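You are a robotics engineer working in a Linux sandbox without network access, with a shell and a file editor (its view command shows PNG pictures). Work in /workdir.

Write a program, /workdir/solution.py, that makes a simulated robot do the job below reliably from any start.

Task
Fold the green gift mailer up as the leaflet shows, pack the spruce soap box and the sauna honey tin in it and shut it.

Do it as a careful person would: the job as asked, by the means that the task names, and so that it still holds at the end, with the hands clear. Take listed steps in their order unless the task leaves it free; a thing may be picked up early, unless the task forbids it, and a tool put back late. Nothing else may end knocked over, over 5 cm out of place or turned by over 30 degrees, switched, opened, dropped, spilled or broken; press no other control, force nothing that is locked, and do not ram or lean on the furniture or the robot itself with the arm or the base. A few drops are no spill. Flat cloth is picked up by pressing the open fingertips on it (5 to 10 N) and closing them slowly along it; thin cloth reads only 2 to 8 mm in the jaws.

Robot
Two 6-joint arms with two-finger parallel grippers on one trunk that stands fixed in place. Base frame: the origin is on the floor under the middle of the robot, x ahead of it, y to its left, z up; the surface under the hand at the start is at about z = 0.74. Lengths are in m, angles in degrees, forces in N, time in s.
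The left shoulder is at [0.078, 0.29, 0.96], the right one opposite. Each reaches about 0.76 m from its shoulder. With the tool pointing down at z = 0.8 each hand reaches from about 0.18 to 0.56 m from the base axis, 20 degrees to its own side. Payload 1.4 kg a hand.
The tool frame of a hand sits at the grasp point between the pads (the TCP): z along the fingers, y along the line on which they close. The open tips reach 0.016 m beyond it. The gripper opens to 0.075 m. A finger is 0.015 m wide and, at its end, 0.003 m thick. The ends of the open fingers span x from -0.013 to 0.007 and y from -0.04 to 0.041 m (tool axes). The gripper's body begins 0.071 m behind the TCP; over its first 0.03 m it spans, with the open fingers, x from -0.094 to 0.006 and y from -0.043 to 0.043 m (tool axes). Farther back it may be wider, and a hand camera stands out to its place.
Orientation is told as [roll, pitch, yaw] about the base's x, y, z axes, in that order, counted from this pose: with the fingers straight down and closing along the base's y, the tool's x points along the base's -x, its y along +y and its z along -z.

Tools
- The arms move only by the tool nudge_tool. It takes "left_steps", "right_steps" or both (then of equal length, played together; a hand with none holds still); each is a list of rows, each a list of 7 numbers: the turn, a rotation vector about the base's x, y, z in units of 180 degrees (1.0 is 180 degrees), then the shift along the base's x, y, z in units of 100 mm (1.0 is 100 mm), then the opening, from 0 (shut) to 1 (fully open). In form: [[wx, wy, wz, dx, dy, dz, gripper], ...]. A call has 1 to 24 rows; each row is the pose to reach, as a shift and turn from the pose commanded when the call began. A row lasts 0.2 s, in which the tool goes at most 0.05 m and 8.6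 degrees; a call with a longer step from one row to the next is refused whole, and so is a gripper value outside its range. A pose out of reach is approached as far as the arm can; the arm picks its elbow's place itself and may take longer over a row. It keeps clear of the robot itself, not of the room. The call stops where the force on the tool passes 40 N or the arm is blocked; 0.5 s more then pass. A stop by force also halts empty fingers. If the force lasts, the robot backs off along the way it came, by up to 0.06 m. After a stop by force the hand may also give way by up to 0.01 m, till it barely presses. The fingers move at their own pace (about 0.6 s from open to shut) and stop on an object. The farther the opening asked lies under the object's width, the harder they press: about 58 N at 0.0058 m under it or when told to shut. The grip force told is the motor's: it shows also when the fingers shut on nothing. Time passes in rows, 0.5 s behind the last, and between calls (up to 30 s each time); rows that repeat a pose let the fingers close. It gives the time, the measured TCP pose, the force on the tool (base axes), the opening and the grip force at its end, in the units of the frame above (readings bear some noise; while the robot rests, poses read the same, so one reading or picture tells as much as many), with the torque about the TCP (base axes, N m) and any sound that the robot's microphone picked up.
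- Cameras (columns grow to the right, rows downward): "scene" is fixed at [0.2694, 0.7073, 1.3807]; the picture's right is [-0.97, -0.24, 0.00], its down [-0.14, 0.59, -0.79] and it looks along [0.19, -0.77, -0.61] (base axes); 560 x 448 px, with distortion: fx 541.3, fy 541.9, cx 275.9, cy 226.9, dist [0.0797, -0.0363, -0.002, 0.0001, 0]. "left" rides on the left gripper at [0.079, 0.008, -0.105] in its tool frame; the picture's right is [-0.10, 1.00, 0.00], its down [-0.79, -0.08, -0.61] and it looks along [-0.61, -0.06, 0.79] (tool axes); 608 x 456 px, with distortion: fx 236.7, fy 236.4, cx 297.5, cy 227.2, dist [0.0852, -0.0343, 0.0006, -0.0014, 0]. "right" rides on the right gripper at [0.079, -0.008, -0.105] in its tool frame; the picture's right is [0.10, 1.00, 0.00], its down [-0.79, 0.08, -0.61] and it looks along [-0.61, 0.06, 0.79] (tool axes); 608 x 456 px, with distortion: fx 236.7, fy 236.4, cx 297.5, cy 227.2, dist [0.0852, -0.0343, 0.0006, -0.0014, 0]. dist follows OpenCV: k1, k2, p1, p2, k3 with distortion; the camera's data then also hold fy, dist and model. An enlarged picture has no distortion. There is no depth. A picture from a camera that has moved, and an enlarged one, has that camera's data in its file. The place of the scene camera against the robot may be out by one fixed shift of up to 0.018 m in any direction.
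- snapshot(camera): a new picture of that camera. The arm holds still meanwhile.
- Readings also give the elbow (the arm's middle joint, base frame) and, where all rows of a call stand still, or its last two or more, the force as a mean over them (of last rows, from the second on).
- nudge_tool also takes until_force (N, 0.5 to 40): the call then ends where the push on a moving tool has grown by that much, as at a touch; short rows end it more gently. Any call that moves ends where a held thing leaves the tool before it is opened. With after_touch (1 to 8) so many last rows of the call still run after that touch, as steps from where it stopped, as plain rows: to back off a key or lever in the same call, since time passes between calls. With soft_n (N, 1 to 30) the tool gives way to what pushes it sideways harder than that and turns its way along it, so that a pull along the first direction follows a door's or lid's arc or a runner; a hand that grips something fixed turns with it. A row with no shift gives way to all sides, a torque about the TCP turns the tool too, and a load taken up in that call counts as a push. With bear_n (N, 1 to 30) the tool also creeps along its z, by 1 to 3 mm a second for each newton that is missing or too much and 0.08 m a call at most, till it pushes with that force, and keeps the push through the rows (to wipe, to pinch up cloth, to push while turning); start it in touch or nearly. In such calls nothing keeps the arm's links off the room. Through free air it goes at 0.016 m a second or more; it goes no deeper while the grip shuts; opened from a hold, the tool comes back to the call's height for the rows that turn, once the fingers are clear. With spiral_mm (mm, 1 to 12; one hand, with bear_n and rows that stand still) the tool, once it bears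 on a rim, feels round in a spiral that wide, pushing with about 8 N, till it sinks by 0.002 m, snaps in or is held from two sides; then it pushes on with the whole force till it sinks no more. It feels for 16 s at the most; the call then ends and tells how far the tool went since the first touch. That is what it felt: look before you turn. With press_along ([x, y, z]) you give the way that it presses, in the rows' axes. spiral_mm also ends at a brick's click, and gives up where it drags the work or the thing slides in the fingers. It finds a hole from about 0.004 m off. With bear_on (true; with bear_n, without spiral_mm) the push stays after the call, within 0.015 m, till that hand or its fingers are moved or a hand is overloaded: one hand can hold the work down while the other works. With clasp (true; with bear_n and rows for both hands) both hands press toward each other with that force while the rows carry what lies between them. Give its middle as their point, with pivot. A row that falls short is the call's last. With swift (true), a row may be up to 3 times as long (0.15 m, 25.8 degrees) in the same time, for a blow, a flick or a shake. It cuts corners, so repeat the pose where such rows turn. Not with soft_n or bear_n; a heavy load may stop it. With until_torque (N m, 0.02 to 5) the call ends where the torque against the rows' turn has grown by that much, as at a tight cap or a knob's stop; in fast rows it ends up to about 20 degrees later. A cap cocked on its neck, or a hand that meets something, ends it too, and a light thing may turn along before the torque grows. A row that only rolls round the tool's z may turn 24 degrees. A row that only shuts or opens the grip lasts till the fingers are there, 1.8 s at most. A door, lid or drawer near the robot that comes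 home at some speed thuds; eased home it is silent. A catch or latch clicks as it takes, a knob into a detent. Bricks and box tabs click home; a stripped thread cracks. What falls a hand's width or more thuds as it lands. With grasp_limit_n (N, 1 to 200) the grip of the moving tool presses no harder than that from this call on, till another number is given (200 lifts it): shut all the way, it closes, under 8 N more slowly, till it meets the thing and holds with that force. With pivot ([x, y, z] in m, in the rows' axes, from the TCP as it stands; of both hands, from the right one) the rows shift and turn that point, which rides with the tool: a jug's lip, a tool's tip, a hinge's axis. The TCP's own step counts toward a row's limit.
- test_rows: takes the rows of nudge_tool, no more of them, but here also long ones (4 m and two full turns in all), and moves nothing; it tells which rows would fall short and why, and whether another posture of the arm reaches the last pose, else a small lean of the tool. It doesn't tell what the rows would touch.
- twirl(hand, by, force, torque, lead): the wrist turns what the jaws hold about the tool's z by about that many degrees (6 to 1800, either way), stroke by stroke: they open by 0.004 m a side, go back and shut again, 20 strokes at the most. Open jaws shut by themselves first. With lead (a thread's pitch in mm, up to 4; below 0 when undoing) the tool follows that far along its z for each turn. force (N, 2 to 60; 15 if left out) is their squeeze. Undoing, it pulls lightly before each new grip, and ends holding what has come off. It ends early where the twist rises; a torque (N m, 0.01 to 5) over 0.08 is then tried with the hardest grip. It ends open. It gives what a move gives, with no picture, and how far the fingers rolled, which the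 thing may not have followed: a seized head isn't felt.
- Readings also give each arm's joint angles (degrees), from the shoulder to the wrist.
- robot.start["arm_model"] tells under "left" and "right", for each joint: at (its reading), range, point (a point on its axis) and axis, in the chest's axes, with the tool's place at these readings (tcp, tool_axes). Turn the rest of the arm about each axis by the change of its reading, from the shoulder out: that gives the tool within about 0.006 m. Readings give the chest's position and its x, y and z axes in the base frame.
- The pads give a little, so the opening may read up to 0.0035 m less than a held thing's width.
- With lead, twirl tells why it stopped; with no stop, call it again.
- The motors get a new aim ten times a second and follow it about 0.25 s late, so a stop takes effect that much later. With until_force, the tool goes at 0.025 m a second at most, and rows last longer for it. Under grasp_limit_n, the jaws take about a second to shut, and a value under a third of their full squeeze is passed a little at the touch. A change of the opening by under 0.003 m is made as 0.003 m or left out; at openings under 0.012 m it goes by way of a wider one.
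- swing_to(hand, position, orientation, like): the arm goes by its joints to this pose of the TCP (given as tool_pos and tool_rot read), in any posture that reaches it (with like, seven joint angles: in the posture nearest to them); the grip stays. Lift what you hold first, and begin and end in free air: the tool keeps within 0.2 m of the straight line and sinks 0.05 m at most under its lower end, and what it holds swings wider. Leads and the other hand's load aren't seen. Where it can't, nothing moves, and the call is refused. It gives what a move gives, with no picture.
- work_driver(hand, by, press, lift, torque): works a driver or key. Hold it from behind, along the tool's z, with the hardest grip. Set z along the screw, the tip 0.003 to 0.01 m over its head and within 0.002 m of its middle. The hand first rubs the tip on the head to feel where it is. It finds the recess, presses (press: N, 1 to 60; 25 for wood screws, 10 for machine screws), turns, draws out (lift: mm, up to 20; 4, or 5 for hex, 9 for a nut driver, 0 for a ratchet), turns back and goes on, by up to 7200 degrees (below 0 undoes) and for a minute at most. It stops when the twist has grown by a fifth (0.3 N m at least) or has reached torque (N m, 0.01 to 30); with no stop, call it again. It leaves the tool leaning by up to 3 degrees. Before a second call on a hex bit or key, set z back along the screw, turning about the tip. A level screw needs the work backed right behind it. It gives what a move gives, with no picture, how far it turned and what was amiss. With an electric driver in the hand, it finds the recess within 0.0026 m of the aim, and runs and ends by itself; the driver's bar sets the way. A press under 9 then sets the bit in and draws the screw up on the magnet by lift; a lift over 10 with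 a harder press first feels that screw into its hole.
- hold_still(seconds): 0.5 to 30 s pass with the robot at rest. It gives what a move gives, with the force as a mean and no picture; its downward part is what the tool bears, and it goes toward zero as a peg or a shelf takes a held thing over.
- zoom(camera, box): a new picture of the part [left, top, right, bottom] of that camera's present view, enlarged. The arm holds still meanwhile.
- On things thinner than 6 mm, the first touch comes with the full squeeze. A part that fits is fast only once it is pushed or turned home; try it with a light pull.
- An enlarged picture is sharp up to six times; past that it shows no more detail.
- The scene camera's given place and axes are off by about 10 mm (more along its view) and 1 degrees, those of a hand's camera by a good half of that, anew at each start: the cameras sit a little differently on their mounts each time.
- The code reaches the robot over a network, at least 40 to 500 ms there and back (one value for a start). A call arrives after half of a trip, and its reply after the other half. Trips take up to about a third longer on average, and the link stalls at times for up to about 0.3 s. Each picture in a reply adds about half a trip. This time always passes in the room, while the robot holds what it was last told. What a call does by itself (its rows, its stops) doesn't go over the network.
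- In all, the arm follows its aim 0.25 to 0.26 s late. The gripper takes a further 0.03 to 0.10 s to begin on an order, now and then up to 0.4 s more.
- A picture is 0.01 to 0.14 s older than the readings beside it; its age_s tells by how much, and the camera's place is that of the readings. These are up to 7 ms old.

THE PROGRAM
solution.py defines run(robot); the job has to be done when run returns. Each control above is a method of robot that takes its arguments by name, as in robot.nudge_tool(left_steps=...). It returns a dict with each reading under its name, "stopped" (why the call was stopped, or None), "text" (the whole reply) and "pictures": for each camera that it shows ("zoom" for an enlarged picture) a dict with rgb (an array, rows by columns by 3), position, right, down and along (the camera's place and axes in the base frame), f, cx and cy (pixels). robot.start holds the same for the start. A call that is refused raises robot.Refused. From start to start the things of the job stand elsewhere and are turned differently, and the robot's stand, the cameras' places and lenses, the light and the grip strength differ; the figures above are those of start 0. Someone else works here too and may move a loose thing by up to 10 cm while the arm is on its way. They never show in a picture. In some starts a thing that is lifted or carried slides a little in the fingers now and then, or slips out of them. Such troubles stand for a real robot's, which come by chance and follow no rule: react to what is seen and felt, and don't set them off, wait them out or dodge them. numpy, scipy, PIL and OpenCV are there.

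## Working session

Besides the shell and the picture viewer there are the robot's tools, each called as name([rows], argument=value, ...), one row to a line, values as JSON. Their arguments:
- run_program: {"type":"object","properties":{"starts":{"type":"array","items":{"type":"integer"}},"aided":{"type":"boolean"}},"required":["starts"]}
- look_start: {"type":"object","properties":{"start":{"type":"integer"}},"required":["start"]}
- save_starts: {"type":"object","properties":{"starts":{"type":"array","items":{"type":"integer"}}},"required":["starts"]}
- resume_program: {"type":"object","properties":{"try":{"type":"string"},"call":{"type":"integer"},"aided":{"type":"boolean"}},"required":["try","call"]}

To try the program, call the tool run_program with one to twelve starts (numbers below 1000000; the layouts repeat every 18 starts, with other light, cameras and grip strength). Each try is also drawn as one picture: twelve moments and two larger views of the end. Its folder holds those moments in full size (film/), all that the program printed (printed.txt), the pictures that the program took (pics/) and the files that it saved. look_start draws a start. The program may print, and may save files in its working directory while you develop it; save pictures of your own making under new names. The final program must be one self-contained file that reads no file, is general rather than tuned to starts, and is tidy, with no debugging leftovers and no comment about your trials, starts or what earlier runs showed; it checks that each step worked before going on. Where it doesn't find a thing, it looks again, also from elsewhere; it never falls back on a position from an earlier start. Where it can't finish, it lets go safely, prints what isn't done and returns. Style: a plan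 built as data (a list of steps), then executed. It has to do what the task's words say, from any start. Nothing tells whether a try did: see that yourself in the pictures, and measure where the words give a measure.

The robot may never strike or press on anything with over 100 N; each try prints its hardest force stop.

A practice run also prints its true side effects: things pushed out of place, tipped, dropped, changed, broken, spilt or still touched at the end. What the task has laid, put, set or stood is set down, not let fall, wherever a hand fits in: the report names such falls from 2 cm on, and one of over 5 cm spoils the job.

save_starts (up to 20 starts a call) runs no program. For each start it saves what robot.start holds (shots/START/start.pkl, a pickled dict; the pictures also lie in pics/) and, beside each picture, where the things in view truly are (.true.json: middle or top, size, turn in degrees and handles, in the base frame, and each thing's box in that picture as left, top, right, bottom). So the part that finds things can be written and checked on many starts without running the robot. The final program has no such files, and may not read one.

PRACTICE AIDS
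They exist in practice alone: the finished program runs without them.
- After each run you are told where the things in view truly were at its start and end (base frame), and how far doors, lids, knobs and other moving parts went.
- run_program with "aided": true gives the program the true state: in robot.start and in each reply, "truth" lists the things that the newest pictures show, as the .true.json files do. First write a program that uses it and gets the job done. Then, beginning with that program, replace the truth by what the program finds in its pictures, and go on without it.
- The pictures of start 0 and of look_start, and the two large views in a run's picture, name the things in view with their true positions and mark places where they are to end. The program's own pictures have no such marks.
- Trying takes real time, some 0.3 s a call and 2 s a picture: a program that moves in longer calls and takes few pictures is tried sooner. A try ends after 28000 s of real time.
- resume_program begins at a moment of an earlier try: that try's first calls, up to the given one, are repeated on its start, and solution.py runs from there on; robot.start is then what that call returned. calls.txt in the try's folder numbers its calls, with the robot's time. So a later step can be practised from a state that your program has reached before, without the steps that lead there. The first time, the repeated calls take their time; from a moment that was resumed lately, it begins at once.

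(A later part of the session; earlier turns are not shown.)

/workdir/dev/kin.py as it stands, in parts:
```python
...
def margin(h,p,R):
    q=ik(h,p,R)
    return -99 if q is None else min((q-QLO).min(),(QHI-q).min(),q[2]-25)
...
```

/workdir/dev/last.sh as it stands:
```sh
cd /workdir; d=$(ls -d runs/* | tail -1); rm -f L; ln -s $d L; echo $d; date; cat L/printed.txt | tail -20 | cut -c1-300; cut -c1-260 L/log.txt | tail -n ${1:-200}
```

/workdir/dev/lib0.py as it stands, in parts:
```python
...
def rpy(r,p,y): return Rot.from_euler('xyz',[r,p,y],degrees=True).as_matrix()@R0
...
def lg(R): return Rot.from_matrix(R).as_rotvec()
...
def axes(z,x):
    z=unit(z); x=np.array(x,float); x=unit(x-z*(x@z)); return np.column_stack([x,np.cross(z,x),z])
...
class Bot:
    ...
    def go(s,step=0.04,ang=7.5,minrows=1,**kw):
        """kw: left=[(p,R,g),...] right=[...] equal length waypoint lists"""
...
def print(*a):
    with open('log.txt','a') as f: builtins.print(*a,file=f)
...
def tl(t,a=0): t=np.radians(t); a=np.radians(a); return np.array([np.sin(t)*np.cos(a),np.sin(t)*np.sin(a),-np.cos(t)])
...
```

resume_program(try="012_start13", call=51, aided=true)

```text
start 13: the program ran to its end; ended at 87 s after 26 calls; force stops 0; side effects: gift box back is still touched; picture: runs/014_start13/film.png
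truly, at the start (base frame, m): green gift mailer middle [0.351, -0.133, 0.741], turned -106.0 degrees; spruce soap box middle [0.27, 0.183, 0.753], turned -91.0 degrees; green gift mailer inside top [0.355, -0.134, 0.743], turned -106.0 degrees; sauna honey tin middle [0.363, 0.175, 0.753], turned -101.0 degrees; green gift mailer front wall middle [0.27, -0.11, 0.741], turned to 0.0 degrees (shut 90.0, open 0.0); green gift mailer left front ear middle [0.3, -0.006, 0.741], turned to -0.0 degrees (shut 90.0, open 0.0); green gift mailer left outer wall middle [0.383, -0.018, 0.741], turned to -0.0 degrees (shut 90.0, open 0.0); green gift mailer back wall middle [0.432, -0.156, 0.741], turned to -0.0 degrees (shut 90.0, open 0.0); green gift mailer right front ear middle [0.241, -0.215, 0.741], turned to -0.0 degrees (shut 90.0, open 0.0); green gift mailer right outer wall middle [0.318, -0.247, 0.741], turned to -0.0 degrees (shut 90.0, open 0.0); green gift mailer left wall top middle [0.392, 0.014, 0.741], turned to 0.0 degrees (shut 90.0, open 0.0); green gift mailer left back ear middle [0.46, -0.051, 0.741], turned to 0.0 degrees (shut 90.0, open 0.0); small order tray middle [0.315, 0.179, 0.745], turned -95.0 degrees; green gift mailer right wall top middle [0.309, -0.28, 0.741], turned to 0.0 degrees (shut 90.0, open 0.0); green gift mailer right back ear middle [0.401, -0.26, 0.741], turned to 0.0 degrees (shut 90.0, open 0.0); green gift mailer left inner wall middle [0.401, 0.046, 0.741], turned to 0.0 degrees (shut 90.0, open 0.0)
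truly, at the end (base frame, m): green gift mailer middle [0.352, -0.133, 0.742], turned -106.0 degrees; green gift mailer inside top [0.355, -0.134, 0.743], turned -106.0 degrees; sauna honey tin middle [0.363, 0.175, 0.753], turned -101.0 degrees; green gift mailer right back ear middle [0.408, -0.239, 0.765], turned to 86.2 degrees (shut 90.0, open 0.0); green gift mailer left back ear middle [0.461, -0.052, 0.742], turned to 0.0 degrees (shut 90.0, open 0.0); green gift mailer back wall middle [0.433, -0.157, 0.741], turned to 0.0 degrees (shut 90.0, open 0.0); green gift mailer right wall top middle [0.309, -0.28, 0.742], turned to -0.0 degrees (shut 90.0, open 0.0); green gift mailer right outer wall middle [0.319, -0.248, 0.742], turned to -0.0 degrees (shut 90.0, open 0.0); green gift mailer left outer wall middle [0.384, -0.019, 0.742], turned to 0.0 degrees (shut 90.0, open 0.0); green gift mailer right inner wall middle [0.3, -0.312, 0.742], turned to -0.0 degrees (shut 90.0, open 0.0); green gift mailer right lid wing middle [0.486, -0.275, 0.742], turned to 0.0 degrees (shut 90.0, open 0.0); green gift mailer left lid wing middle [0.54, -0.084, 0.742], turned to 0.0 degrees (shut 90.0, open 0.0); green gift mailer lid middle [0.513, -0.179, 0.741], turned to 0.0 degrees (shut 90.0, open 0.0); green gift mailer left wall top middle [0.394, 0.014, 0.742], turned to -0.0 degrees (shut 90.0, open 0.0); green gift mailer left inner wall middle [0.403, 0.046, 0.742], turned to -0.0 degrees (shut 90.0, open 0.0); green gift mailer left front ear middle [0.302, -0.006, 0.742], turned to -0.0 degrees (shut 90.0, open 0.0)
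truly, parts that move: green gift mailer front wall turns from 90 (shut) to 0 (open) degrees: 0 at the start, 0 to 0 on the way, 0 at the end; green gift mailer left front ear turns from 90 (shut) to 0 (open) degrees: -0 at the start, -0 to -0 on the way, -0 at the end; green gift mailer left outer wall turns from 90 (shut) to 0 (open) degrees: -0 at the start, -0 to -0 on the way, 0 at the end; green gift mailer back wall turns from 90 (shut) to 0 (open) degrees: -0 at the start, -0 to -0 on the way, 0 at the end; green gift mailer right front ear turns from 90 (shut) to 0 (open) degrees: -0 at the start, -0 to -0 on the way, -0 at the end; green gift mailer right outer wall turns from 90 (shut) to 0 (open) degrees: -0 at the start, -0 to -0 on the way, -0 at the end; green gift mailer left wall top turns from 90 (shut) to 0 (open) degrees: 0 at the start, 0 to 0 on the way, -0 at the end; green gift mailer left back ear turns from 90 (shut) to 0 (open) degrees: 0 at the start, 0 to 0 on the way, 0 at the end
```

```bash
cd /workdir/dev; sh last.sh
```

```text
runs/014_start13
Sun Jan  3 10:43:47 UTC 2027
low r tip 82.4,-138.8,2.1 cmd 80.0,-140.0,-2.0 F 0.4,-0.4,1.6 g52 | rbe=6 M[0 0 2] y-106 t0
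in r tip 80.8,-129.5,3.2 cmd 78.1,-107.1,4.0 F -2.1,-11.1,1.0 g53 | rbe=7 M[0 0 2] y-106 t0
arc r tip 81.3,-128.9,11.2 cmd 77.9,-106.2,15.1 F 2.6,-5.6,-1.6 g53 | rbe=15 M[0 0 2] y-106 t0
arc r tip 81.4,-125.6,21.4 cmd 77.9,-105.0,25.6 F 0.4,-6.0,0.9 g52 | rbe=28 M[0 0 2] y-106 t0
arc r tip 80.3,-107.9,32.7 cmd 78.2,-102.5,33.7 F 3.9,-0.2,-0.5 g52 | rbe=57 M[0 0 2] y-106 t0
arc r tip 80.6,-101.7,36.9 cmd 78.7,-98.6,38.6 F 1.6,-0.7,-3.1 g52 | rbe=66 M[0 0 2] y-106 t0
arc r tip 80.9,-96.2,39.6 cmd 79.3,-93.3,40.0 F 2.3,0.4,-1.9 g52 | rbe=75 M[0 0 2] y-106 t0
rel r tip 84.9,-133.9,51.8 cmd 80.0,-140.0,50.0 F 1.0,0.6,-1.8 g52 | rbe=35 M[0 0 2] y-106 t0
fold r tip 80.4,-90.5,25.7 cmd 80.0,-90.0,25.0 F 1.3,-2.6,-1.0 g0 | rbe=80 M[0 0 2] y-106 t0
rel r tip 84.5,-123.3,10.0 cmd 80.0,-125.0,8.0 F -2.4,0.8,0.2 g0 | rbe=38 M[0 0 2] y-106 t0
fold r tip 77.2,-70.6,26.2 cmd 80.0,-70.0,25.0 F 2.0,-1.0,-2.2 g0 | rbe=120 M[0 0 2] y-106 t0
rel r tip 83.9,-123.2,10.6 cmd 80.0,-125.0,8.0 F -2.2,-0.1,1.6 g0 | rbe=59 M[0 0 2] y-106 t0
fold r tip 77.3,-54.1,24.0 cmd 80.0,-55.0,20.0 F -0.5,-1.0,2.5 g0 | rbe=143 M[0 0 2] y-106 t0
rel r tip 85.1,-122.3,11.2 cmd 80.0,-125.0,8.0 F -3.2,1.0,1.2 g0 | rbe=72 M[0 0 2] y-106 t0
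fold r tip 77.7,-49.5,16.3 cmd 80.0,-50.0,12.0 F -1.2,-0.6,2.4 g0 | rbe=157 M[0 0 2] y-106 t0
rel r tip 85.6,-123.7,10.4 cmd 80.0,-125.0,8.0 F -1.6,0.6,1.7 g0 | rbe=80 M[0 0 2] y-106 t0
fold r tip 77.2,-44.0,8.9 cmd 80.0,-45.0,3.0 F -0.3,-0.7,1.7 g0 | rbe=170 M[0 0 2] y-106 t0
rel r tip 85.6,-124.2,11.0 cmd 80.0,-125.0,8.0 F -3.1,0.2,1.9 g0 | rbe=87 M[0 0 2] y-106 t0
late | rbe=86 M[0 0 2] y-106 t0
late | rbe=86 M[1 0 2] y-106 t0
```

```bash
cd /workdir; ls; ls dev; cat dev/lib0.py; cat dev/kin.py; cat dev/go.sh dev/last.sh dev/mont.py
```

```text
L
__pycache__
dev
pics
runs
shots
solution.py
start0
v
e1.py
e2.py
e3.py
go.sh
kfit.py
kin.py
last.sh
lib0.py
mont.py
t.py
import numpy as np, pickle, cv2
from PIL import Image
from scipy.spatial.transform import Rotation as Rot
np.set_printoptions(precision=4,suppress=True,linewidth=200)
R0=np.diag([-1.,1,-1])
def rpy(r,p,y): return Rot.from_euler('xyz',[r,p,y],degrees=True).as_matrix()@R0
def torpy(R): return Rot.from_matrix(R@R0).as_euler('xyz',degrees=True)
def rv(v): return Rot.from_rotvec(v).as_matrix()
def lg(R): return Rot.from_matrix(R).as_rotvec()
def unit(v): v=np.array(v,float); return v/np.linalg.norm(v)
def axes(z,x):
    z=unit(z); x=np.array(x,float); x=unit(x-z*(x@z)); return np.column_stack([x,np.cross(z,x),z])
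REC=[]
class Bot:
    def __init__(s,robot):
        s.r=robot; s.last=s.tr=robot.start; s.cmd={}; s.g={}; s.n=0
        for h in ('left','right'):
            s.cmd[h]=s.meas(h); s.g[h]=s.last[h+'_grip_width']/0.075
            s.g[h]=min(1,max(0,s.g[h]))
    def meas(s,h): return np.array(s.last[h+'_tool_pos']),rpy(*s.last[h+'_tool_rot'])
    def force(s,h): return np.array(s.last[h+'_ft_force'])
    def go(s,step=0.04,ang=7.5,minrows=1,**kw):
        """kw: left=[(p,R,g),...] right=[...] equal length waypoint lists"""
        paths={h:kw.pop(h) for h in ('left','right') if h in kw}
        paths={h:(p if isinstance(p,list) else [p]) for h,p in paths.items()}
        cur={h:(*s.cmd[h],s.g[h]) for h in paths}; rows={h:[] for h in paths}
        for i in range(len(next(iter(paths.values())))):
            n=minrows; tg={}
            for h in paths:
                p,R,g=paths[h][i]; p=cur[h][0] if p is None else np.array(p,float); R=cur[h][1] if R is None else R; g=cur[h][2] if g is None else g
                tg[h]=(p,R,g)
                n=max(n,int(np.ceil(np.linalg.norm(p-cur[h][0])/step-1e-9)),int(np.ceil(np.degrees(np.linalg.norm(lg(R@cur[h][1].T)))/ang-1e-9)))
            for h in paths:
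                p0,Ra,g0=cur[h]; p,R,g=tg[h]; w=lg(R@Ra.T)
                for k in range(1,n+1): t=k/n; rows[h].append((p0+(p-p0)*t,rv(w*t)@Ra,g0+(g-g0)*t))
                cur[h]=tg[h]
        N=len(next(iter(rows.values())))
        for h in rows:
            m=[margin(h,p,R) for p,R,g in rows[h]]
            if min(m)<0: print('   margin',h,min(m),np.argmin(m),N,ik(h,*rows[h][int(np.argmin(m))][:2]))
        for a in range(0,N,24):
            args={}
            for h in rows:
                p0,Ra=s.cmd[h]
                args[h+'_steps']=[[*map(float,lg(R@Ra.T)/np.pi),*map(float,(p-p0)*10),float(min(1,max(0,g)))] for p,R,g in rows[h][a:a+24]]
            s.last=s.tr=s.r.nudge_tool(**args,**kw); s.n+=1
            for h in rows:
                p,R,g=rows[h][a:a+24][-1]; s.cmd[h]=(p,R); s.g[h]=g
            short=False
            REC.append((dict(s.cmd),{k:v for k,v in s.last.items() if k not in('pictures','text')},kw)); pickle.dump(REC,open('rec.pkl','wb'))
            for k in s.last:
                if 'reach' in k: print('   !',k[:5],s.last[k][:100]); short=True
            if s.last['stopped'] or short:
                if s.last['stopped']: print('   stopped:',str(s.last['stopped'])[:110])
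                for h in rows: s.cmd[h]=s.meas(h)
                break
        return s.last
    def show(s,tag='',hands=('left','right')):
        for h in hands:
            p,R=s.meas(h)
            print(f"{tag} t={s.last['clock']} {h[0]} pos {p} err_mm {np.round((p-s.cmd[h][0])*1000,1)} rerr {np.round(np.degrees(lg(R@s.cmd[h][1].T)),1)} F {s.force(h)} g {s.last[h+'_grip_width']} {s.last[h+'_grip_force']}")
    def snap(s,cam,name=None):
        r=s.r.snapshot(camera=cam); s.tr=r; s.n+=1; p=r['pictures'][cam]
        if name: s.save(name,p,r)
        return p
    def save(s,name,p,r):
        Image.fromarray(p['rgb']).save(name+'.png'); pickle.dump((p,{k:v for k,v in {**s.last,**r}.items() if k!='pictures'}),open(name+'.pkl','wb'))
    def zoom_at(s,P,size,name=None,cam='scene'):
        c=s.r.start['pictures']['scene'] if cam=='scene' and 'scene' in s.r.start['pictures'] else s.campic(cam)
        u=project(c,np.array([P]))[0]; d=(np.array(P)-c['position'])@c['along']; hw=c['f']*size/d/2
        H,W=c['rgb'].shape[:2]; hh=hw*H/W; hw=min(hw,W/2); hh=min(hh,H/2)
        x=np.clip(u[0],hw,W-hw); y=np.clip(u[1],hh,H-hh)
        r=s.r.zoom(camera=cam,box=[int(x-hw),int(y-hh),int(x+hw),int(y+hh)]); s.tr=r; s.n+=1; p=r['pictures']['zoom']
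        if name: s.save(name,p,r)
        return p
    def campic(s,cam):
        if cam=='scene':
            if not hasattr(s,'sc'): s.sc=s.snap('scene')
            return s.sc
        return s.snap(cam)
    def angles(s):
        return {t['name'][18:]:t['now'] for t in s.tr.get('truth',[]) if 'now' in t}
def project(c,P):
    d=np.asarray(P)-c['position']; z=d@c['along']; x=d@c['right']/z; y=d@c['down']/z
    k=c.get('dist')
    if k is not None and np.any(k):
        r2=x*x+y*y; f=1+k[0]*r2+k[1]*r2*r2+k[4]*r2**3
        x,y=x*f+2*k[2]*x*y+k[3]*(r2+2*x*x),y*f+k[2]*(r2+2*y*y)+2*k[3]*x*y
    return np.stack([c['cx']+c['f']*x,c['cy']+c.get('fy',c['f'])*y],-1)
def thing(r,name):
    for t in r.get('truth',[]):
        if t['name']==name: return t
def mailer_frame(r):
    m=thing(r,'green gift mailer'); a=np.radians(m['yaw']+90)
    return np.array([*m['centre'][:2],0.74]),rv([0,0,a])
import builtins
_log=[]
def print(*a):
    with open('log.txt','a') as f: builtins.print(*a,file=f)
ABBR={'front wall':'F','back wall':'B','lid':'L','tuck flap':'T','left front ear':'lfe','right front ear':'rfe','left back ear':'lbe','right back ear':'rbe','left outer wall':'lo','right outer wall':'ro','left wall top':'lt','right wall top':'rt','left inner wall':'li','right inner wall':'ri','left lid wing':'lw','right lid wing':'rw'}
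def tl(t,a=0): t=np.radians(t); a=np.radians(a); return np.array([np.sin(t)*np.cos(a),np.sin(t)*np.sin(a),-np.cos(t)])
class Ex(Bot):
    def frame(s): s.O,s.M=mailer_frame(s.tr)
    def T(s,u,v,w,z,x,g=0,tip=(0,0,16)):
        R=s.M@axes(z,x); return (s.O+s.M@np.array([u,v,w])/1000-R@np.array(tip)/1000,R,g)
    def tip(s,h,cmd=False,tip=(0,0,16)):
        p,R=s.cmd[h] if cmd else s.meas(h); return s.M.T@(p+R@np.array(tip)/1000-s.O)*1000
    def rel(s,h,d,g=None): return (s.cmd[h][0]+s.M@np.array(d)/1000,None,g)
    def st(s):
        m=thing(s.tr,'green gift mailer'); o=' '.join(f'{ABBR[k]}={v:.0f}' for k,v in s.angles().items() if abs(v)>0.5)
        if m: o+=f" M{np.round(s.M.T@(np.array(m['centre'])-s.O)*1000).astype(int)} y{m['yaw']:.0f} t{m['tilt']}"
        return o
    def pr(s,tag,*hands):
        f=lambda a:','.join(f'{x:.1f}' for x in a)
        print(tag,*[f"{h[0]} tip {f(s.tip(h))} cmd {f(s.tip(h,1))} F {f(s.M.T@s.force(h))} g{s.last[h+'_grip_width']*1000:.0f}" for h in hands],'|',s.st())
    def look(s,n,at=(0,0,20),size=0.35):
        s.zoom_at(s.O+s.M@np.array(at)/1000,size,n)
    def TF(s,h,u,v,w,z,x,g,tp,F):
        p,R,g=s.T(u,v,w,z,x,g,tp); return (*loaded(h,p,R,p+R@np.array(tp)/1000,s.M@np.array(F,float)),g)
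BASE={'left':np.array([0.06,0.3,0.96]),'right':np.array([0.06,-0.3,0.96])}
L1,L2,L3,LT,XT,OFF=0.264,0.2522,0.0739,0.1664,0.0437,np.radians(13.76)
QLO=np.array([-148,-88,2,-88,2,-118.]); QHI=np.array([173,118,175,88,178,118.])
def ik(h,p,R):
    W=p-LT*R[:,2]-XT*R[:,0]-BASE[h]
    az=np.arctan2(W[1],W[0]); e=np.array([np.cos(az),np.sin(az),0]); n=np.array([-e[1],e[0],0]); z=R[:,2]
    phi=np.arctan2(z@e,z[2])%(2*np.pi); lat=np.arcsin(np.clip(z@n,-1,1))
    r=np.hypot(W[0],W[1])-0.02-L3*np.sin(phi); hh=W[2]-L3*np.cos(phi); d=np.hypot(r,hh)
    c=(d*d-L1*L1-L2*L2)/(2*L1*L2)
    if abs(c)>1: return None
    bend=np.arccos(c); q2=np.arctan2(r,hh)-np.arctan2(L2*np.sin(bend),L1+L2*c); q3=bend+OFF
    x0=e*np.cos(phi)-np.array([0,0,np.sin(phi)]); y0=np.cross(z,x0)
    roll=np.arctan2(R[:,0]@y0,R[:,0]@x0); s=1 if h=='left' else -1
    return np.degrees([-s*az,q2,q3,phi-q2-q3,np.pi/2+s*lat,-s*roll])
def margin(h,p,R):
    q=ik(h,p,R)
    return -99 if q is None else min((q-QLO).min(),(QHI-q).min(),q[2]-25)
def fk(h,q,jac=False):
    q=np.radians(q); s=1 if h=='left' else -1; az=-s*q[0]; e=np.array([np.cos(az),np.sin(az),0]); n=np.array([-e[1],e[0],0]); up=np.array([0,0,1.])
    d=lambda a:e*np.sin(a)+up*np.cos(a)
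    P2=BASE[h]+0.02*e; P3=P2+L1*d(q[1]); P4=P3+L2*d(q[1]+q[2]-OFF); phi=q[1]+q[2]+q[3]; W=P4+L3*d(phi)
    lat=s*(q[4]-np.pi/2); z=d(phi)*np.cos(lat)+n*np.sin(lat); x0=d(phi+np.pi/2); roll=-s*q[5]
    x=x0*np.cos(roll)+np.cross(z,x0)*np.sin(roll); R=np.column_stack([x,np.cross(z,x),z]); p=W+LT*z+XT*x
    if not jac: return p,R
    return p,R,np.array([BASE[h],P2,P3,P4,W,W]),np.array([-s*up,n,n,n,-s*x0,-s*z])
KP=np.array([280,300,250,35,13,8.])
def loaded(h,p,R,at,F):
    q=ik(h,p,R); _,_,P,A=fk(h,q,True)
    tau=np.cross(A,at-P)@F
    return fk(h,q+np.degrees(tau/KP))
cat lib0.py kin.py "$@" > ../solution.py; python3 -m py_compile ../solution.py; date
cd /workdir; d=$(ls -d runs/* | tail -1); rm -f L; ln -s $d L; echo $d; date; cat L/printed.txt | tail -20 | cut -c1-300; cut -c1-260 L/log.txt | tail -n ${1:-200}
import sys,numpy as np
from PIL import Image,ImageDraw
def mont(files,out,cols=3,w=560,label=True):
    ims=[]
    for f in files:
        im=Image.open(f).convert('RGB'); im=im.resize((w,int(w*0.78)),Image.LANCZOS)
        if label: ImageDraw.Draw(im).text((3,3),f.split('/')[-1][:-4],fill=(255,255,0),stroke_width=1,stroke_fill=(0,0,0))
        ims.append(np.array(im))
    while len(ims)%cols: ims.append(ims[0]*0)
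    Image.fromarray(np.vstack([np.hstack(ims[i:i+cols]) for i in range(0,len(ims),cols)])).save(out)
if __name__=='__main__': mont(sys.argv[3:],'/workdir/v/m.png',int(sys.argv[1]),int(sys.argv[2]))
```

View /workdir/start0/pics/000_scene.png

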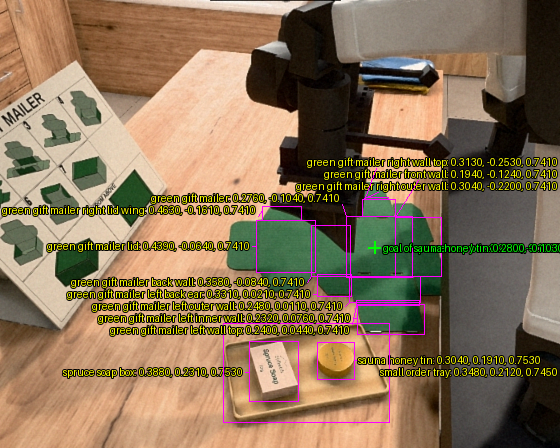

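```bash
cd /workdir; python3 - <<'E'
import json,glob
for s in range(18):
    f=glob.glob(f'shots/{s}/pics/*scene*.true.json')[0]
    T=json.load(open(f))
    if isinstance(T,dict): T=T.get('things',T)
    d={t['name']:t for t in T}
    m=d['green gift mailer']
    o=f"{s:2d} M {m['centre'][0]:.3f} {m['centre'][1]:.3f} yaw {m['yaw']+90:6.1f} | "
    for k,t in d.items():
        if 'mailer' in k: continue
        c=t.get('centre') or t.get('top')
        o+=f"{k[:10]} {c[0]:.2f},{c[1]:.2f} y{t.get('yaw',0):.0f}; "
    print(o)
print(json.dumps(T[:3])[:1500])
E
python3 dev/mont.py 6 330 $(for s in 0 1 2 3 4 5 6 7 8 9 10 11 12 13 14 15 16 17; do ls shots/$s/pics/*scene.png; done)
```

```text
 0 M 0.276 -0.104 yaw   14.0 | spruce soa 0.39,0.23 y119; sauna hone 0.30,0.19 y109; small orde 0.35,0.21 y115; 
 1 M 0.377 -0.184 yaw   23.0 | spruce soa 0.52,0.14 y101; sauna hone 0.42,0.12 y91; water jug 0.48,0.67 y-70; 
 2 M 0.302 -0.144 yaw    1.0 | spruce soa 0.44,0.16 y46; sauna hone 0.37,0.23 y36; water jug 0.48,0.72 y-70; 
 3 M 0.271 -0.176 yaw  -34.0 | spruce soa 0.44,0.22 y150; sauna hone 0.38,0.14 y140; water jug 0.39,0.67 y-70; 
 4 M 0.296 -0.153 yaw   28.0 | spruce soa 0.37,0.13 y-5; sauna hone 0.38,0.22 y-15; small orde 0.38,0.18 y-9; 
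 5 M 0.277 -0.071 yaw   26.0 | spruce soa 0.41,0.25 y34; sauna hone 0.37,0.33 y24; small orde 0.39,0.29 y30; 
 6 M 0.256 -0.075 yaw    4.0 | spruce soa 0.31,0.23 y23; sauna hone 0.28,0.32 y13; small orde 0.30,0.28 y19; 
 7 M 0.251 -0.126 yaw   10.0 | spruce soa 0.31,0.27 y-80; sauna hone 0.40,0.28 y-90; small orde 0.36,0.27 y-84; 
 8 M 0.216 -0.218 yaw  -12.0 | spruce soa 0.29,0.15 y-40; sauna hone 0.35,0.22 y-50; small orde 0.32,0.19 y-44; 
 9 M 0.376 -0.231 yaw   14.0 | spruce soa 0.47,0.12 y-99; sauna hone 0.56,0.10 y-109; 
10 M 0.305 -0.172 yaw  -27.0 | spruce soa 0.33,0.25 y-125; sauna hone 0.40,0.19 y-135; small orde 0.36,0.22 y-129; 
11 M 0.372 -0.132 yaw   -9.0 | spruce soa 0.31,0.17 y-54; sauna hone 0.39,0.22 y-64; small orde 0.35,0.19 y-58; 
12 M 0.388 -0.031 yaw  -22.0 | spruce soa 0.53,0.34 y-114; sauna hone 0.61,0.29 y-124; small orde 0.56,0.32 y-118; 
13 M 0.351 -0.133 yaw  -16.0 | spruce soa 0.27,0.18 y-91; sauna hone 0.36,0.17 y-101; small orde 0.32,0.18 y-95; 
14 M 0.301 -0.071 yaw   13.0 | spruce soa 0.38,0.28 y-129; sauna hone 0.45,0.22 y-139; 
15 M 0.429 -0.152 yaw  -36.0 | spruce soa 0.51,0.23 y101; sauna hone 0.41,0.21 y91; 
16 M 0.284 -0.105 yaw   11.0 | spruce soa 0.29,0.26 y-99; sauna hone 0.39,0.24 y-109; small orde 0.34,0.25 y-103; 
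17 M 0.384 -0.171 yaw    2.0 | spruce soa 0.39,0.14 y-112; sauna hone 0.47,0.10 y-122; water jug 0.48,0.67 y-70; 
[{"name": "green gift mailer", "centre": [0.384, -0.171, 0.741], "size": [0.176, 0.108, 0.003], "yaw": -88.0, "tilt": 0, "foot_top_z": [0.74, 0.743], "box": [155, 287, 290, 404]}, {"name": "spruce soap box", "centre": [0.39, 0.144, 0.753], "size": [0.08, 0.05, 0.019], "yaw": -112.0, "tilt": 0, "foot_top_z": [0.744, 0.763], "box": [84, 209, 125, 250]}, {"name": "green gift mailer inside", "top": [0.388, -0.171, 0.743], "size": [0.132, 0.081], "yaw": -88.0}]
```

View /workdir/v/m.png

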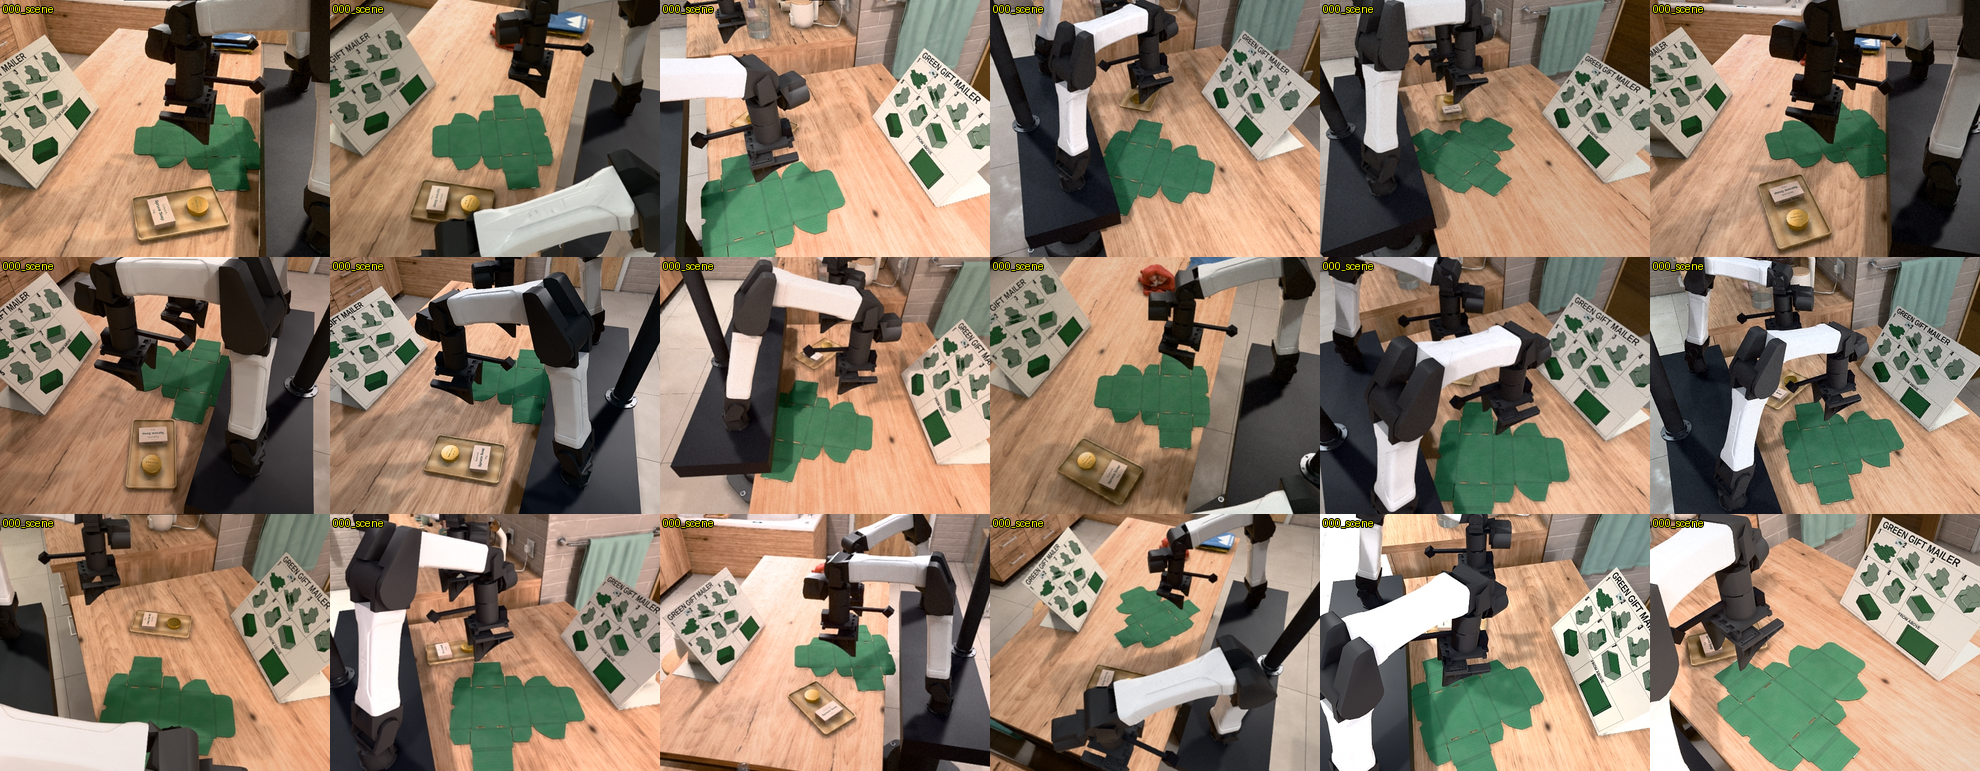

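```bash
cd /workdir/dev; cat > g1.py <<'E'
def rows_to(b,h,poses):
    p0,Ra=b.cmd[h]
    return [[*map(float,lg(R@Ra.T)/np.pi),*map(float,(p-p0)*10),float(g)] for p,R,g in poses]
def run(robot):
    b=Bot(robot)
    import time
    for k,(gl,dz) in enumerate([(0,0),(1,0)]):
        L=[(np.array([0.35,0.05,0.85]),rpy(0,0,0),gl)]*24
        Rr=[(np.array([0.35,-0.15+0.007*i,0.85+dz]),rpy(0,0,0),gl) for i in range(24)]
        t=time.time()
        r=robot.test_rows(left_steps=rows_to(b,'left',L),right_steps=rows_to(b,'right',Rr))
        print(time.time()-t,{k:v for k,v in r.items() if k not in('pictures','truth')})
    Rr=[(np.array([0.30-0.01*i,-0.1,0.78]),rpy(0,0,0),0) for i in range(24)]
    r=robot.test_rows(right_steps=rows_to(b,'right',Rr)); print(r['text'])
E
sh go.sh g1.py
```

```text
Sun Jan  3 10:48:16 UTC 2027
```

run_program(starts=[13], aided=true)

```text
start 13: the program ran to its end; ended at 0 s after 3 calls; force stops 0; side effects: none; picture: runs/015_start13/film.png
truly, at the start (base frame, m): green gift mailer middle [0.351, -0.133, 0.741], turned -106.0 degrees; spruce soap box middle [0.27, 0.183, 0.753], turned -91.0 degrees; green gift mailer inside top [0.355, -0.134, 0.743], turned -106.0 degrees; sauna honey tin middle [0.363, 0.175, 0.753], turned -101.0 degrees; green gift mailer front wall middle [0.27, -0.11, 0.741], turned to 0.0 degrees (shut 90.0, open 0.0); green gift mailer left front ear middle [0.3, -0.006, 0.741], turned to -0.0 degrees (shut 90.0, open 0.0); green gift mailer left outer wall middle [0.383, -0.018, 0.741], turned to -0.0 degrees (shut 90.0, open 0.0); green gift mailer back wall middle [0.432, -0.156, 0.741], turned to -0.0 degrees (shut 90.0, open 0.0); green gift mailer right front ear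 middle [0.241, -0.215, 0.741], turned to -0.0 degrees (shut 90.0, open 0.0); green gift mailer right outer wall middle [0.318, -0.247, 0.741], turned to -0.0 degrees (shut 90.0, open 0.0); green gift mailer left wall top middle [0.392, 0.014, 0.741], turned to 0.0 degrees (shut 90.0, open 0.0); green gift mailer left back ear middle [0.46, -0.051, 0.741], turned to 0.0 degrees (shut 90.0, open 0.0); small order tray middle [0.315, 0.179, 0.745], turned -95.0 degrees; green gift mailer right wall top middle [0.309, -0.28, 0.741], turned to 0.0 degrees (shut 90.0, open 0.0); green gift mailer right back ear middle [0.401, -0.26, 0.741], turned to 0.0 degrees (shut 90.0, open 0.0); green gift mailer left inner wall middle [0.401, 0.046, 0.741], turned to 0.0 degrees (shut 90.0, open 0.0)
truly, at the end (base frame, m): green gift mailer middle [0.351, -0.133, 0.741], turned -106.0 degrees; spruce soap box middle [0.27, 0.183, 0.753], turned -91.0 degrees; green gift mailer inside top [0.355, -0.134, 0.743], turned -106.0 degrees; sauna honey tin middle [0.363, 0.175, 0.753], turned -101.0 degrees; green gift mailer front wall middle [0.27, -0.11, 0.741], turned to 0.0 degrees (shut 90.0, open 0.0); green gift mailer left front ear middle [0.3, -0.006, 0.741], turned to -0.0 degrees (shut 90.0, open 0.0); green gift mailer left outer wall middle [0.383, -0.018, 0.741], turned to -0.0 degrees (shut 90.0, open 0.0); green gift mailer back wall middle [0.432, -0.156, 0.741], turned to -0.0 degrees (shut 90.0, open 0.0); green gift mailer right front ear middle [0.241, -0.215, 0.741], turned to -0.0 degrees (shut 90.0, open 0.0); green gift mailer right outer wall middle [0.318, -0.247, 0.741], turned to -0.0 degrees (shut 90.0, open 0.0); green gift mailer left wall top middle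 [0.392, 0.014, 0.741], turned to 0.0 degrees (shut 90.0, open 0.0); green gift mailer left back ear middle [0.46, -0.051, 0.741], turned to 0.0 degrees (shut 90.0, open 0.0); small order tray middle [0.315, 0.179, 0.745], turned -95.0 degrees; green gift mailer right wall top middle [0.309, -0.28, 0.741], turned to 0.0 degrees (shut 90.0, open 0.0); green gift mailer right back ear middle [0.401, -0.26, 0.741], turned to 0.0 degrees (shut 90.0, open 0.0); green gift mailer left inner wall middle [0.401, 0.046, 0.741], turned to 0.0 degrees (shut 90.0, open 0.0)
truly, parts that move: green gift mailer front wall turns from 90 (shut) to 0 (open) degrees: 0 at the start, 0 to 0 on the way, 0 at the end; green gift mailer left front ear turns from 90 (shut) to 0 (open) degrees: -0 at the start, -0 to -0 on the way, -0 at the end; green gift mailer left outer wall turns from 90 (shut) to 0 (open) degrees: -0 at the start, -0 to -0 on the way, -0 at the end; green gift mailer back wall turns from 90 (shut) to 0 (open) degrees: -0 at the start, -0 to -0 on the way, -0 at the end; green gift mailer right front ear turns from 90 (shut) to 0 (open) degrees: -0 at the start, -0 to -0 on the way, -0 at the end; green gift mailer right outer wall turns from 90 (shut) to 0 (open) degrees: -0 at the start, -0 to -0 on the way, -0 at the end; green gift mailer left wall top turns from 90 (shut) to 0 (open) degrees: 0 at the start, 0 to 0 on the way, 0 at the end; green gift mailer left back ear turns from 90 (shut) to 0 (open) degrees: 0 at the start, 0 to 0 on the way, 0 at the end
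```

```bash
cd /workdir; sh dev/last.sh 0; cut -c1-2500 L/log.txt
```

```text
runs/015_start13
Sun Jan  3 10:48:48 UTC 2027
0.31955814361572266 {'stopped': None, 'text': 'right hand would fall short: row 9, 10, 11, 12, 13, 14, 15, 16, 17, 18, 19, 20, 21, 22, 23, 24 (row 9: the arm would meet the other arm; short by 0.005 m and 0.0 degrees; another posture of the arm reaches the last pose)', 'right hand would fall short': 'row 9, 10, 11, 12, 13, 14, 15, 16, 17, 18, 19, 20, 21, 22, 23, 24 (row 9: the arm would meet the other arm; short by 0.005 m and 0.0 degrees; another posture of the arm reaches the last pose)'}
0.34043121337890625 {'stopped': None, 'text': 'right hand would fall short: row 9, 10, 11, 12, 13, 14, 15, 16, 17, 18, 19, 20, 21, 22, 23, 24 (row 9: the arm would meet the other arm; short by 0.005 m and 0.0 degrees; another posture of the arm reaches the last pose)', 'right hand would fall short': 'row 9, 10, 11, 12, 13, 14, 15, 16, 17, 18, 19, 20, 21, 22, 23, 24 (row 9: the arm would meet the other arm; short by 0.005 m and 0.0 degrees; another posture of the arm reaches the last pose)'}
right hand would fall short: row 15, 16, 17, 18, 19, 20, 21, 22, 23, 24 (row 15: the arm would meet the robot's body; short by 0.012 m and 0.0 degrees; no clear posture reaches the last pose from here)
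```

```bash
cd /workdir/dev; cat > g2.py <<'E'
import re
def rows_to(b,h,poses):
    p0,Ra=b.cmd[h]
    return [[*map(float,lg(R@Ra.T)/np.pi),*map(float,(p-p0)*10),float(g)] for p,R,g in poses]
rng=np.random.default_rng(1)
def rndR(h,tmax):
    while True:
        z=tl(tmax*np.sqrt(rng.random()),rng.uniform(-180,180)); a=rng.uniform(-np.pi,np.pi)
        R=axes(z,[np.cos(a),np.sin(a),0])
        return R
def run(robot):
    b=Bot(robot); D=[]
    for g in (1,0):
        if g==0: b.go(left=(None,None,0),right=(None,None,0),minrows=5)
        n=0
        while n<(300 if g else 600):
            mv=rng.choice(['left','right']); fx='left' if mv=='right' else 'right'
            c=np.array([rng.uniform(.27,.42),rng.uniform(-.17,.03),rng.uniform(.76,.84)])
            Rf,Rm=rndR(fx,45),rndR(mv,45); s=1 if mv=='left' else -1
            if margin(fx,c,Rf)<3 or (Rf[1,2]*s<-0.3) or (Rm[1,2]*s>0.3): continue
            a=rng.uniform(-70,70)*np.pi/180; d=np.array([np.sin(a),s*np.cos(a),rng.uniform(-.1,.3)])
            e=c+np.array([rng.normal(0,.02),0,rng.normal(0,.02)])
            P=[(e+d*(0.24-0.01*i),Rm,g) for i in range(24)]
            if min(margin(mv,p,R) for p,R,_ in P)<3: continue
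            n+=1
            try: r=robot.test_rows(**{fx+'_steps':rows_to(b,fx,[(c,Rf,g)]*24),mv+'_steps':rows_to(b,mv,P)})
            except robot.Refused as ex: continue
            D.append(('arm',g,mv,(c,Rf),P,r['text']))
    for n in range(250):
        while True:
            mv=rng.choice(['left','right']); Rm=rndR(mv,50); s=1 if mv=='left' else -1
            c=np.array([0.33,rng.uniform(-.35,.15)*-s,rng.uniform(.75,.86)])
            P=[(c-np.array([0.009*i,0,0]),Rm,0) for i in range(24)]
            if min(margin(mv,p,R) for p,R,_ in P[:14])>3: break
        fx='left' if mv=='right' else 'right'
        try: r=robot.test_rows(**{fx+'_steps':rows_to(b,fx,[(np.array([.45,-s*.4,.95]),rpy(0,0,0),0)]*24),mv+'_steps':rows_to(b,mv,P)})
        except robot.Refused as ex: continue
        D.append(('body',0,mv,None,P,r['text']))
    pickle.dump(D,open('guard.pkl','wb'))
E
sh go.sh g2.py
```

```text
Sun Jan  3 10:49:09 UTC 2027
```

run_program(starts=[13])

```text
start 13: the program ran to its end; ended at 142 s after 1151 calls; force stops 0; side effects: none; picture: runs/016_start13/film.png
truly, at the start (base frame, m): green gift mailer middle [0.351, -0.133, 0.741], turned -106.0 degrees; spruce soap box middle [0.27, 0.183, 0.753], turned -91.0 degrees; green gift mailer inside top [0.355, -0.134, 0.743], turned -106.0 degrees; sauna honey tin middle [0.363, 0.175, 0.753], turned -101.0 degrees; green gift mailer front wall middle [0.27, -0.11, 0.741], turned to 0.0 degrees (shut 90.0, open 0.0); green gift mailer left front ear middle [0.3, -0.006, 0.741], turned to -0.0 degrees (shut 90.0, open 0.0); green gift mailer left outer wall middle [0.383, -0.018, 0.741], turned to -0.0 degrees (shut 90.0, open 0.0); green gift mailer back wall middle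 [0.432, -0.156, 0.741], turned to -0.0 degrees (shut 90.0, open 0.0); green gift mailer right front ear middle [0.241, -0.215, 0.741], turned to -0.0 degrees (shut 90.0, open 0.0); green gift mailer right outer wall middle [0.318, -0.247, 0.741], turned to -0.0 degrees (shut 90.0, open 0.0); green gift mailer left wall top middle [0.392, 0.014, 0.741], turned to 0.0 degrees (shut 90.0, open 0.0); green gift mailer left back ear middle [0.46, -0.051, 0.741], turned to 0.0 degrees (shut 90.0, open 0.0); small order tray middle [0.315, 0.179, 0.745], turned -95.0 degrees; green gift mailer right wall top middle [0.309, -0.28, 0.741], turned to 0.0 degrees (shut 90.0, open 0.0); green gift mailer right back ear middle [0.401, -0.26, 0.741], turned to 0.0 degrees (shut 90.0, open 0.0); green gift mailer left inner wall middle [0.401, 0.046, 0.741], turned to 0.0 degrees (shut 90.0, open 0.0)
truly, at the end (base frame, m): green gift mailer middle [0.351, -0.133, 0.741], turned -106.0 degrees; spruce soap box middle [0.27, 0.183, 0.753], turned -91.0 degrees; green gift mailer inside top [0.355, -0.134, 0.743], turned -106.0 degrees; sauna honey tin middle [0.363, 0.175, 0.753], turned -101.0 degrees; green gift mailer front wall middle [0.27, -0.11, 0.741], turned to 0.0 degrees (shut 90.0, open 0.0); green gift mailer left front ear middle [0.3, -0.006, 0.741], turned to -0.0 degrees (shut 90.0, open 0.0); green gift mailer left outer wall middle [0.383, -0.018, 0.741], turned to -0.0 degrees (shut 90.0, open 0.0); green gift mailer back wall middle [0.432, -0.156, 0.741], turned to -0.0 degrees (shut 90.0, open 0.0); green gift mailer right front ear middle [0.241, -0.215, 0.741], turned to -0.0 degrees (shut 90.0, open 0.0); green gift mailer right outer wall middle [0.318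, -0.247, 0.741], turned to -0.0 degrees (shut 90.0, open 0.0); green gift mailer left wall top middle [0.392, 0.014, 0.741], turned to 0.0 degrees (shut 90.0, open 0.0); green gift mailer left back ear middle [0.46, -0.051, 0.741], turned to 0.0 degrees (shut 90.0, open 0.0); small order tray middle [0.315, 0.179, 0.745], turned -95.0 degrees; green gift mailer right wall top middle [0.309, -0.28, 0.741], turned to 0.0 degrees (shut 90.0, open 0.0); green gift mailer right back ear middle [0.401, -0.26, 0.741], turned to 0.0 degrees (shut 90.0, open 0.0); green gift mailer left inner wall middle [0.401, 0.046, 0.741], turned to 0.0 degrees (shut 90.0, open 0.0)
truly, parts that move: green gift mailer front wall turns from 90 (shut) to 0 (open) degrees: 0 at the start, 0 to 0 on the way, 0 at the end; green gift mailer left front ear turns from 90 (shut) to 0 (open) degrees: -0 at the start, -0 to -0 on the way, -0 at the end; green gift mailer left outer wall turns from 90 (shut) to 0 (open) degrees: -0 at the start, -0 to -0 on the way, -0 at the end; green gift mailer back wall turns from 90 (shut) to 0 (open) degrees: -0 at the start, -0 to -0 on the way, -0 at the end; green gift mailer right front ear turns from 90 (shut) to 0 (open) degrees: -0 at the start, -0 to -0 on the way, -0 at the end; green gift mailer right outer wall turns from 90 (shut) to 0 (open) degrees: -0 at the start, -0 to -0 on the way, -0 at the end; green gift mailer left wall top turns from 90 (shut) to 0 (open) degrees: 0 at the start, 0 to 0 on the way, 0 at the end; green gift mailer left back ear turns from 90 (shut) to 0 (open) degrees: 0 at the start, 0 to 0 on the way, 0 at the end
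```

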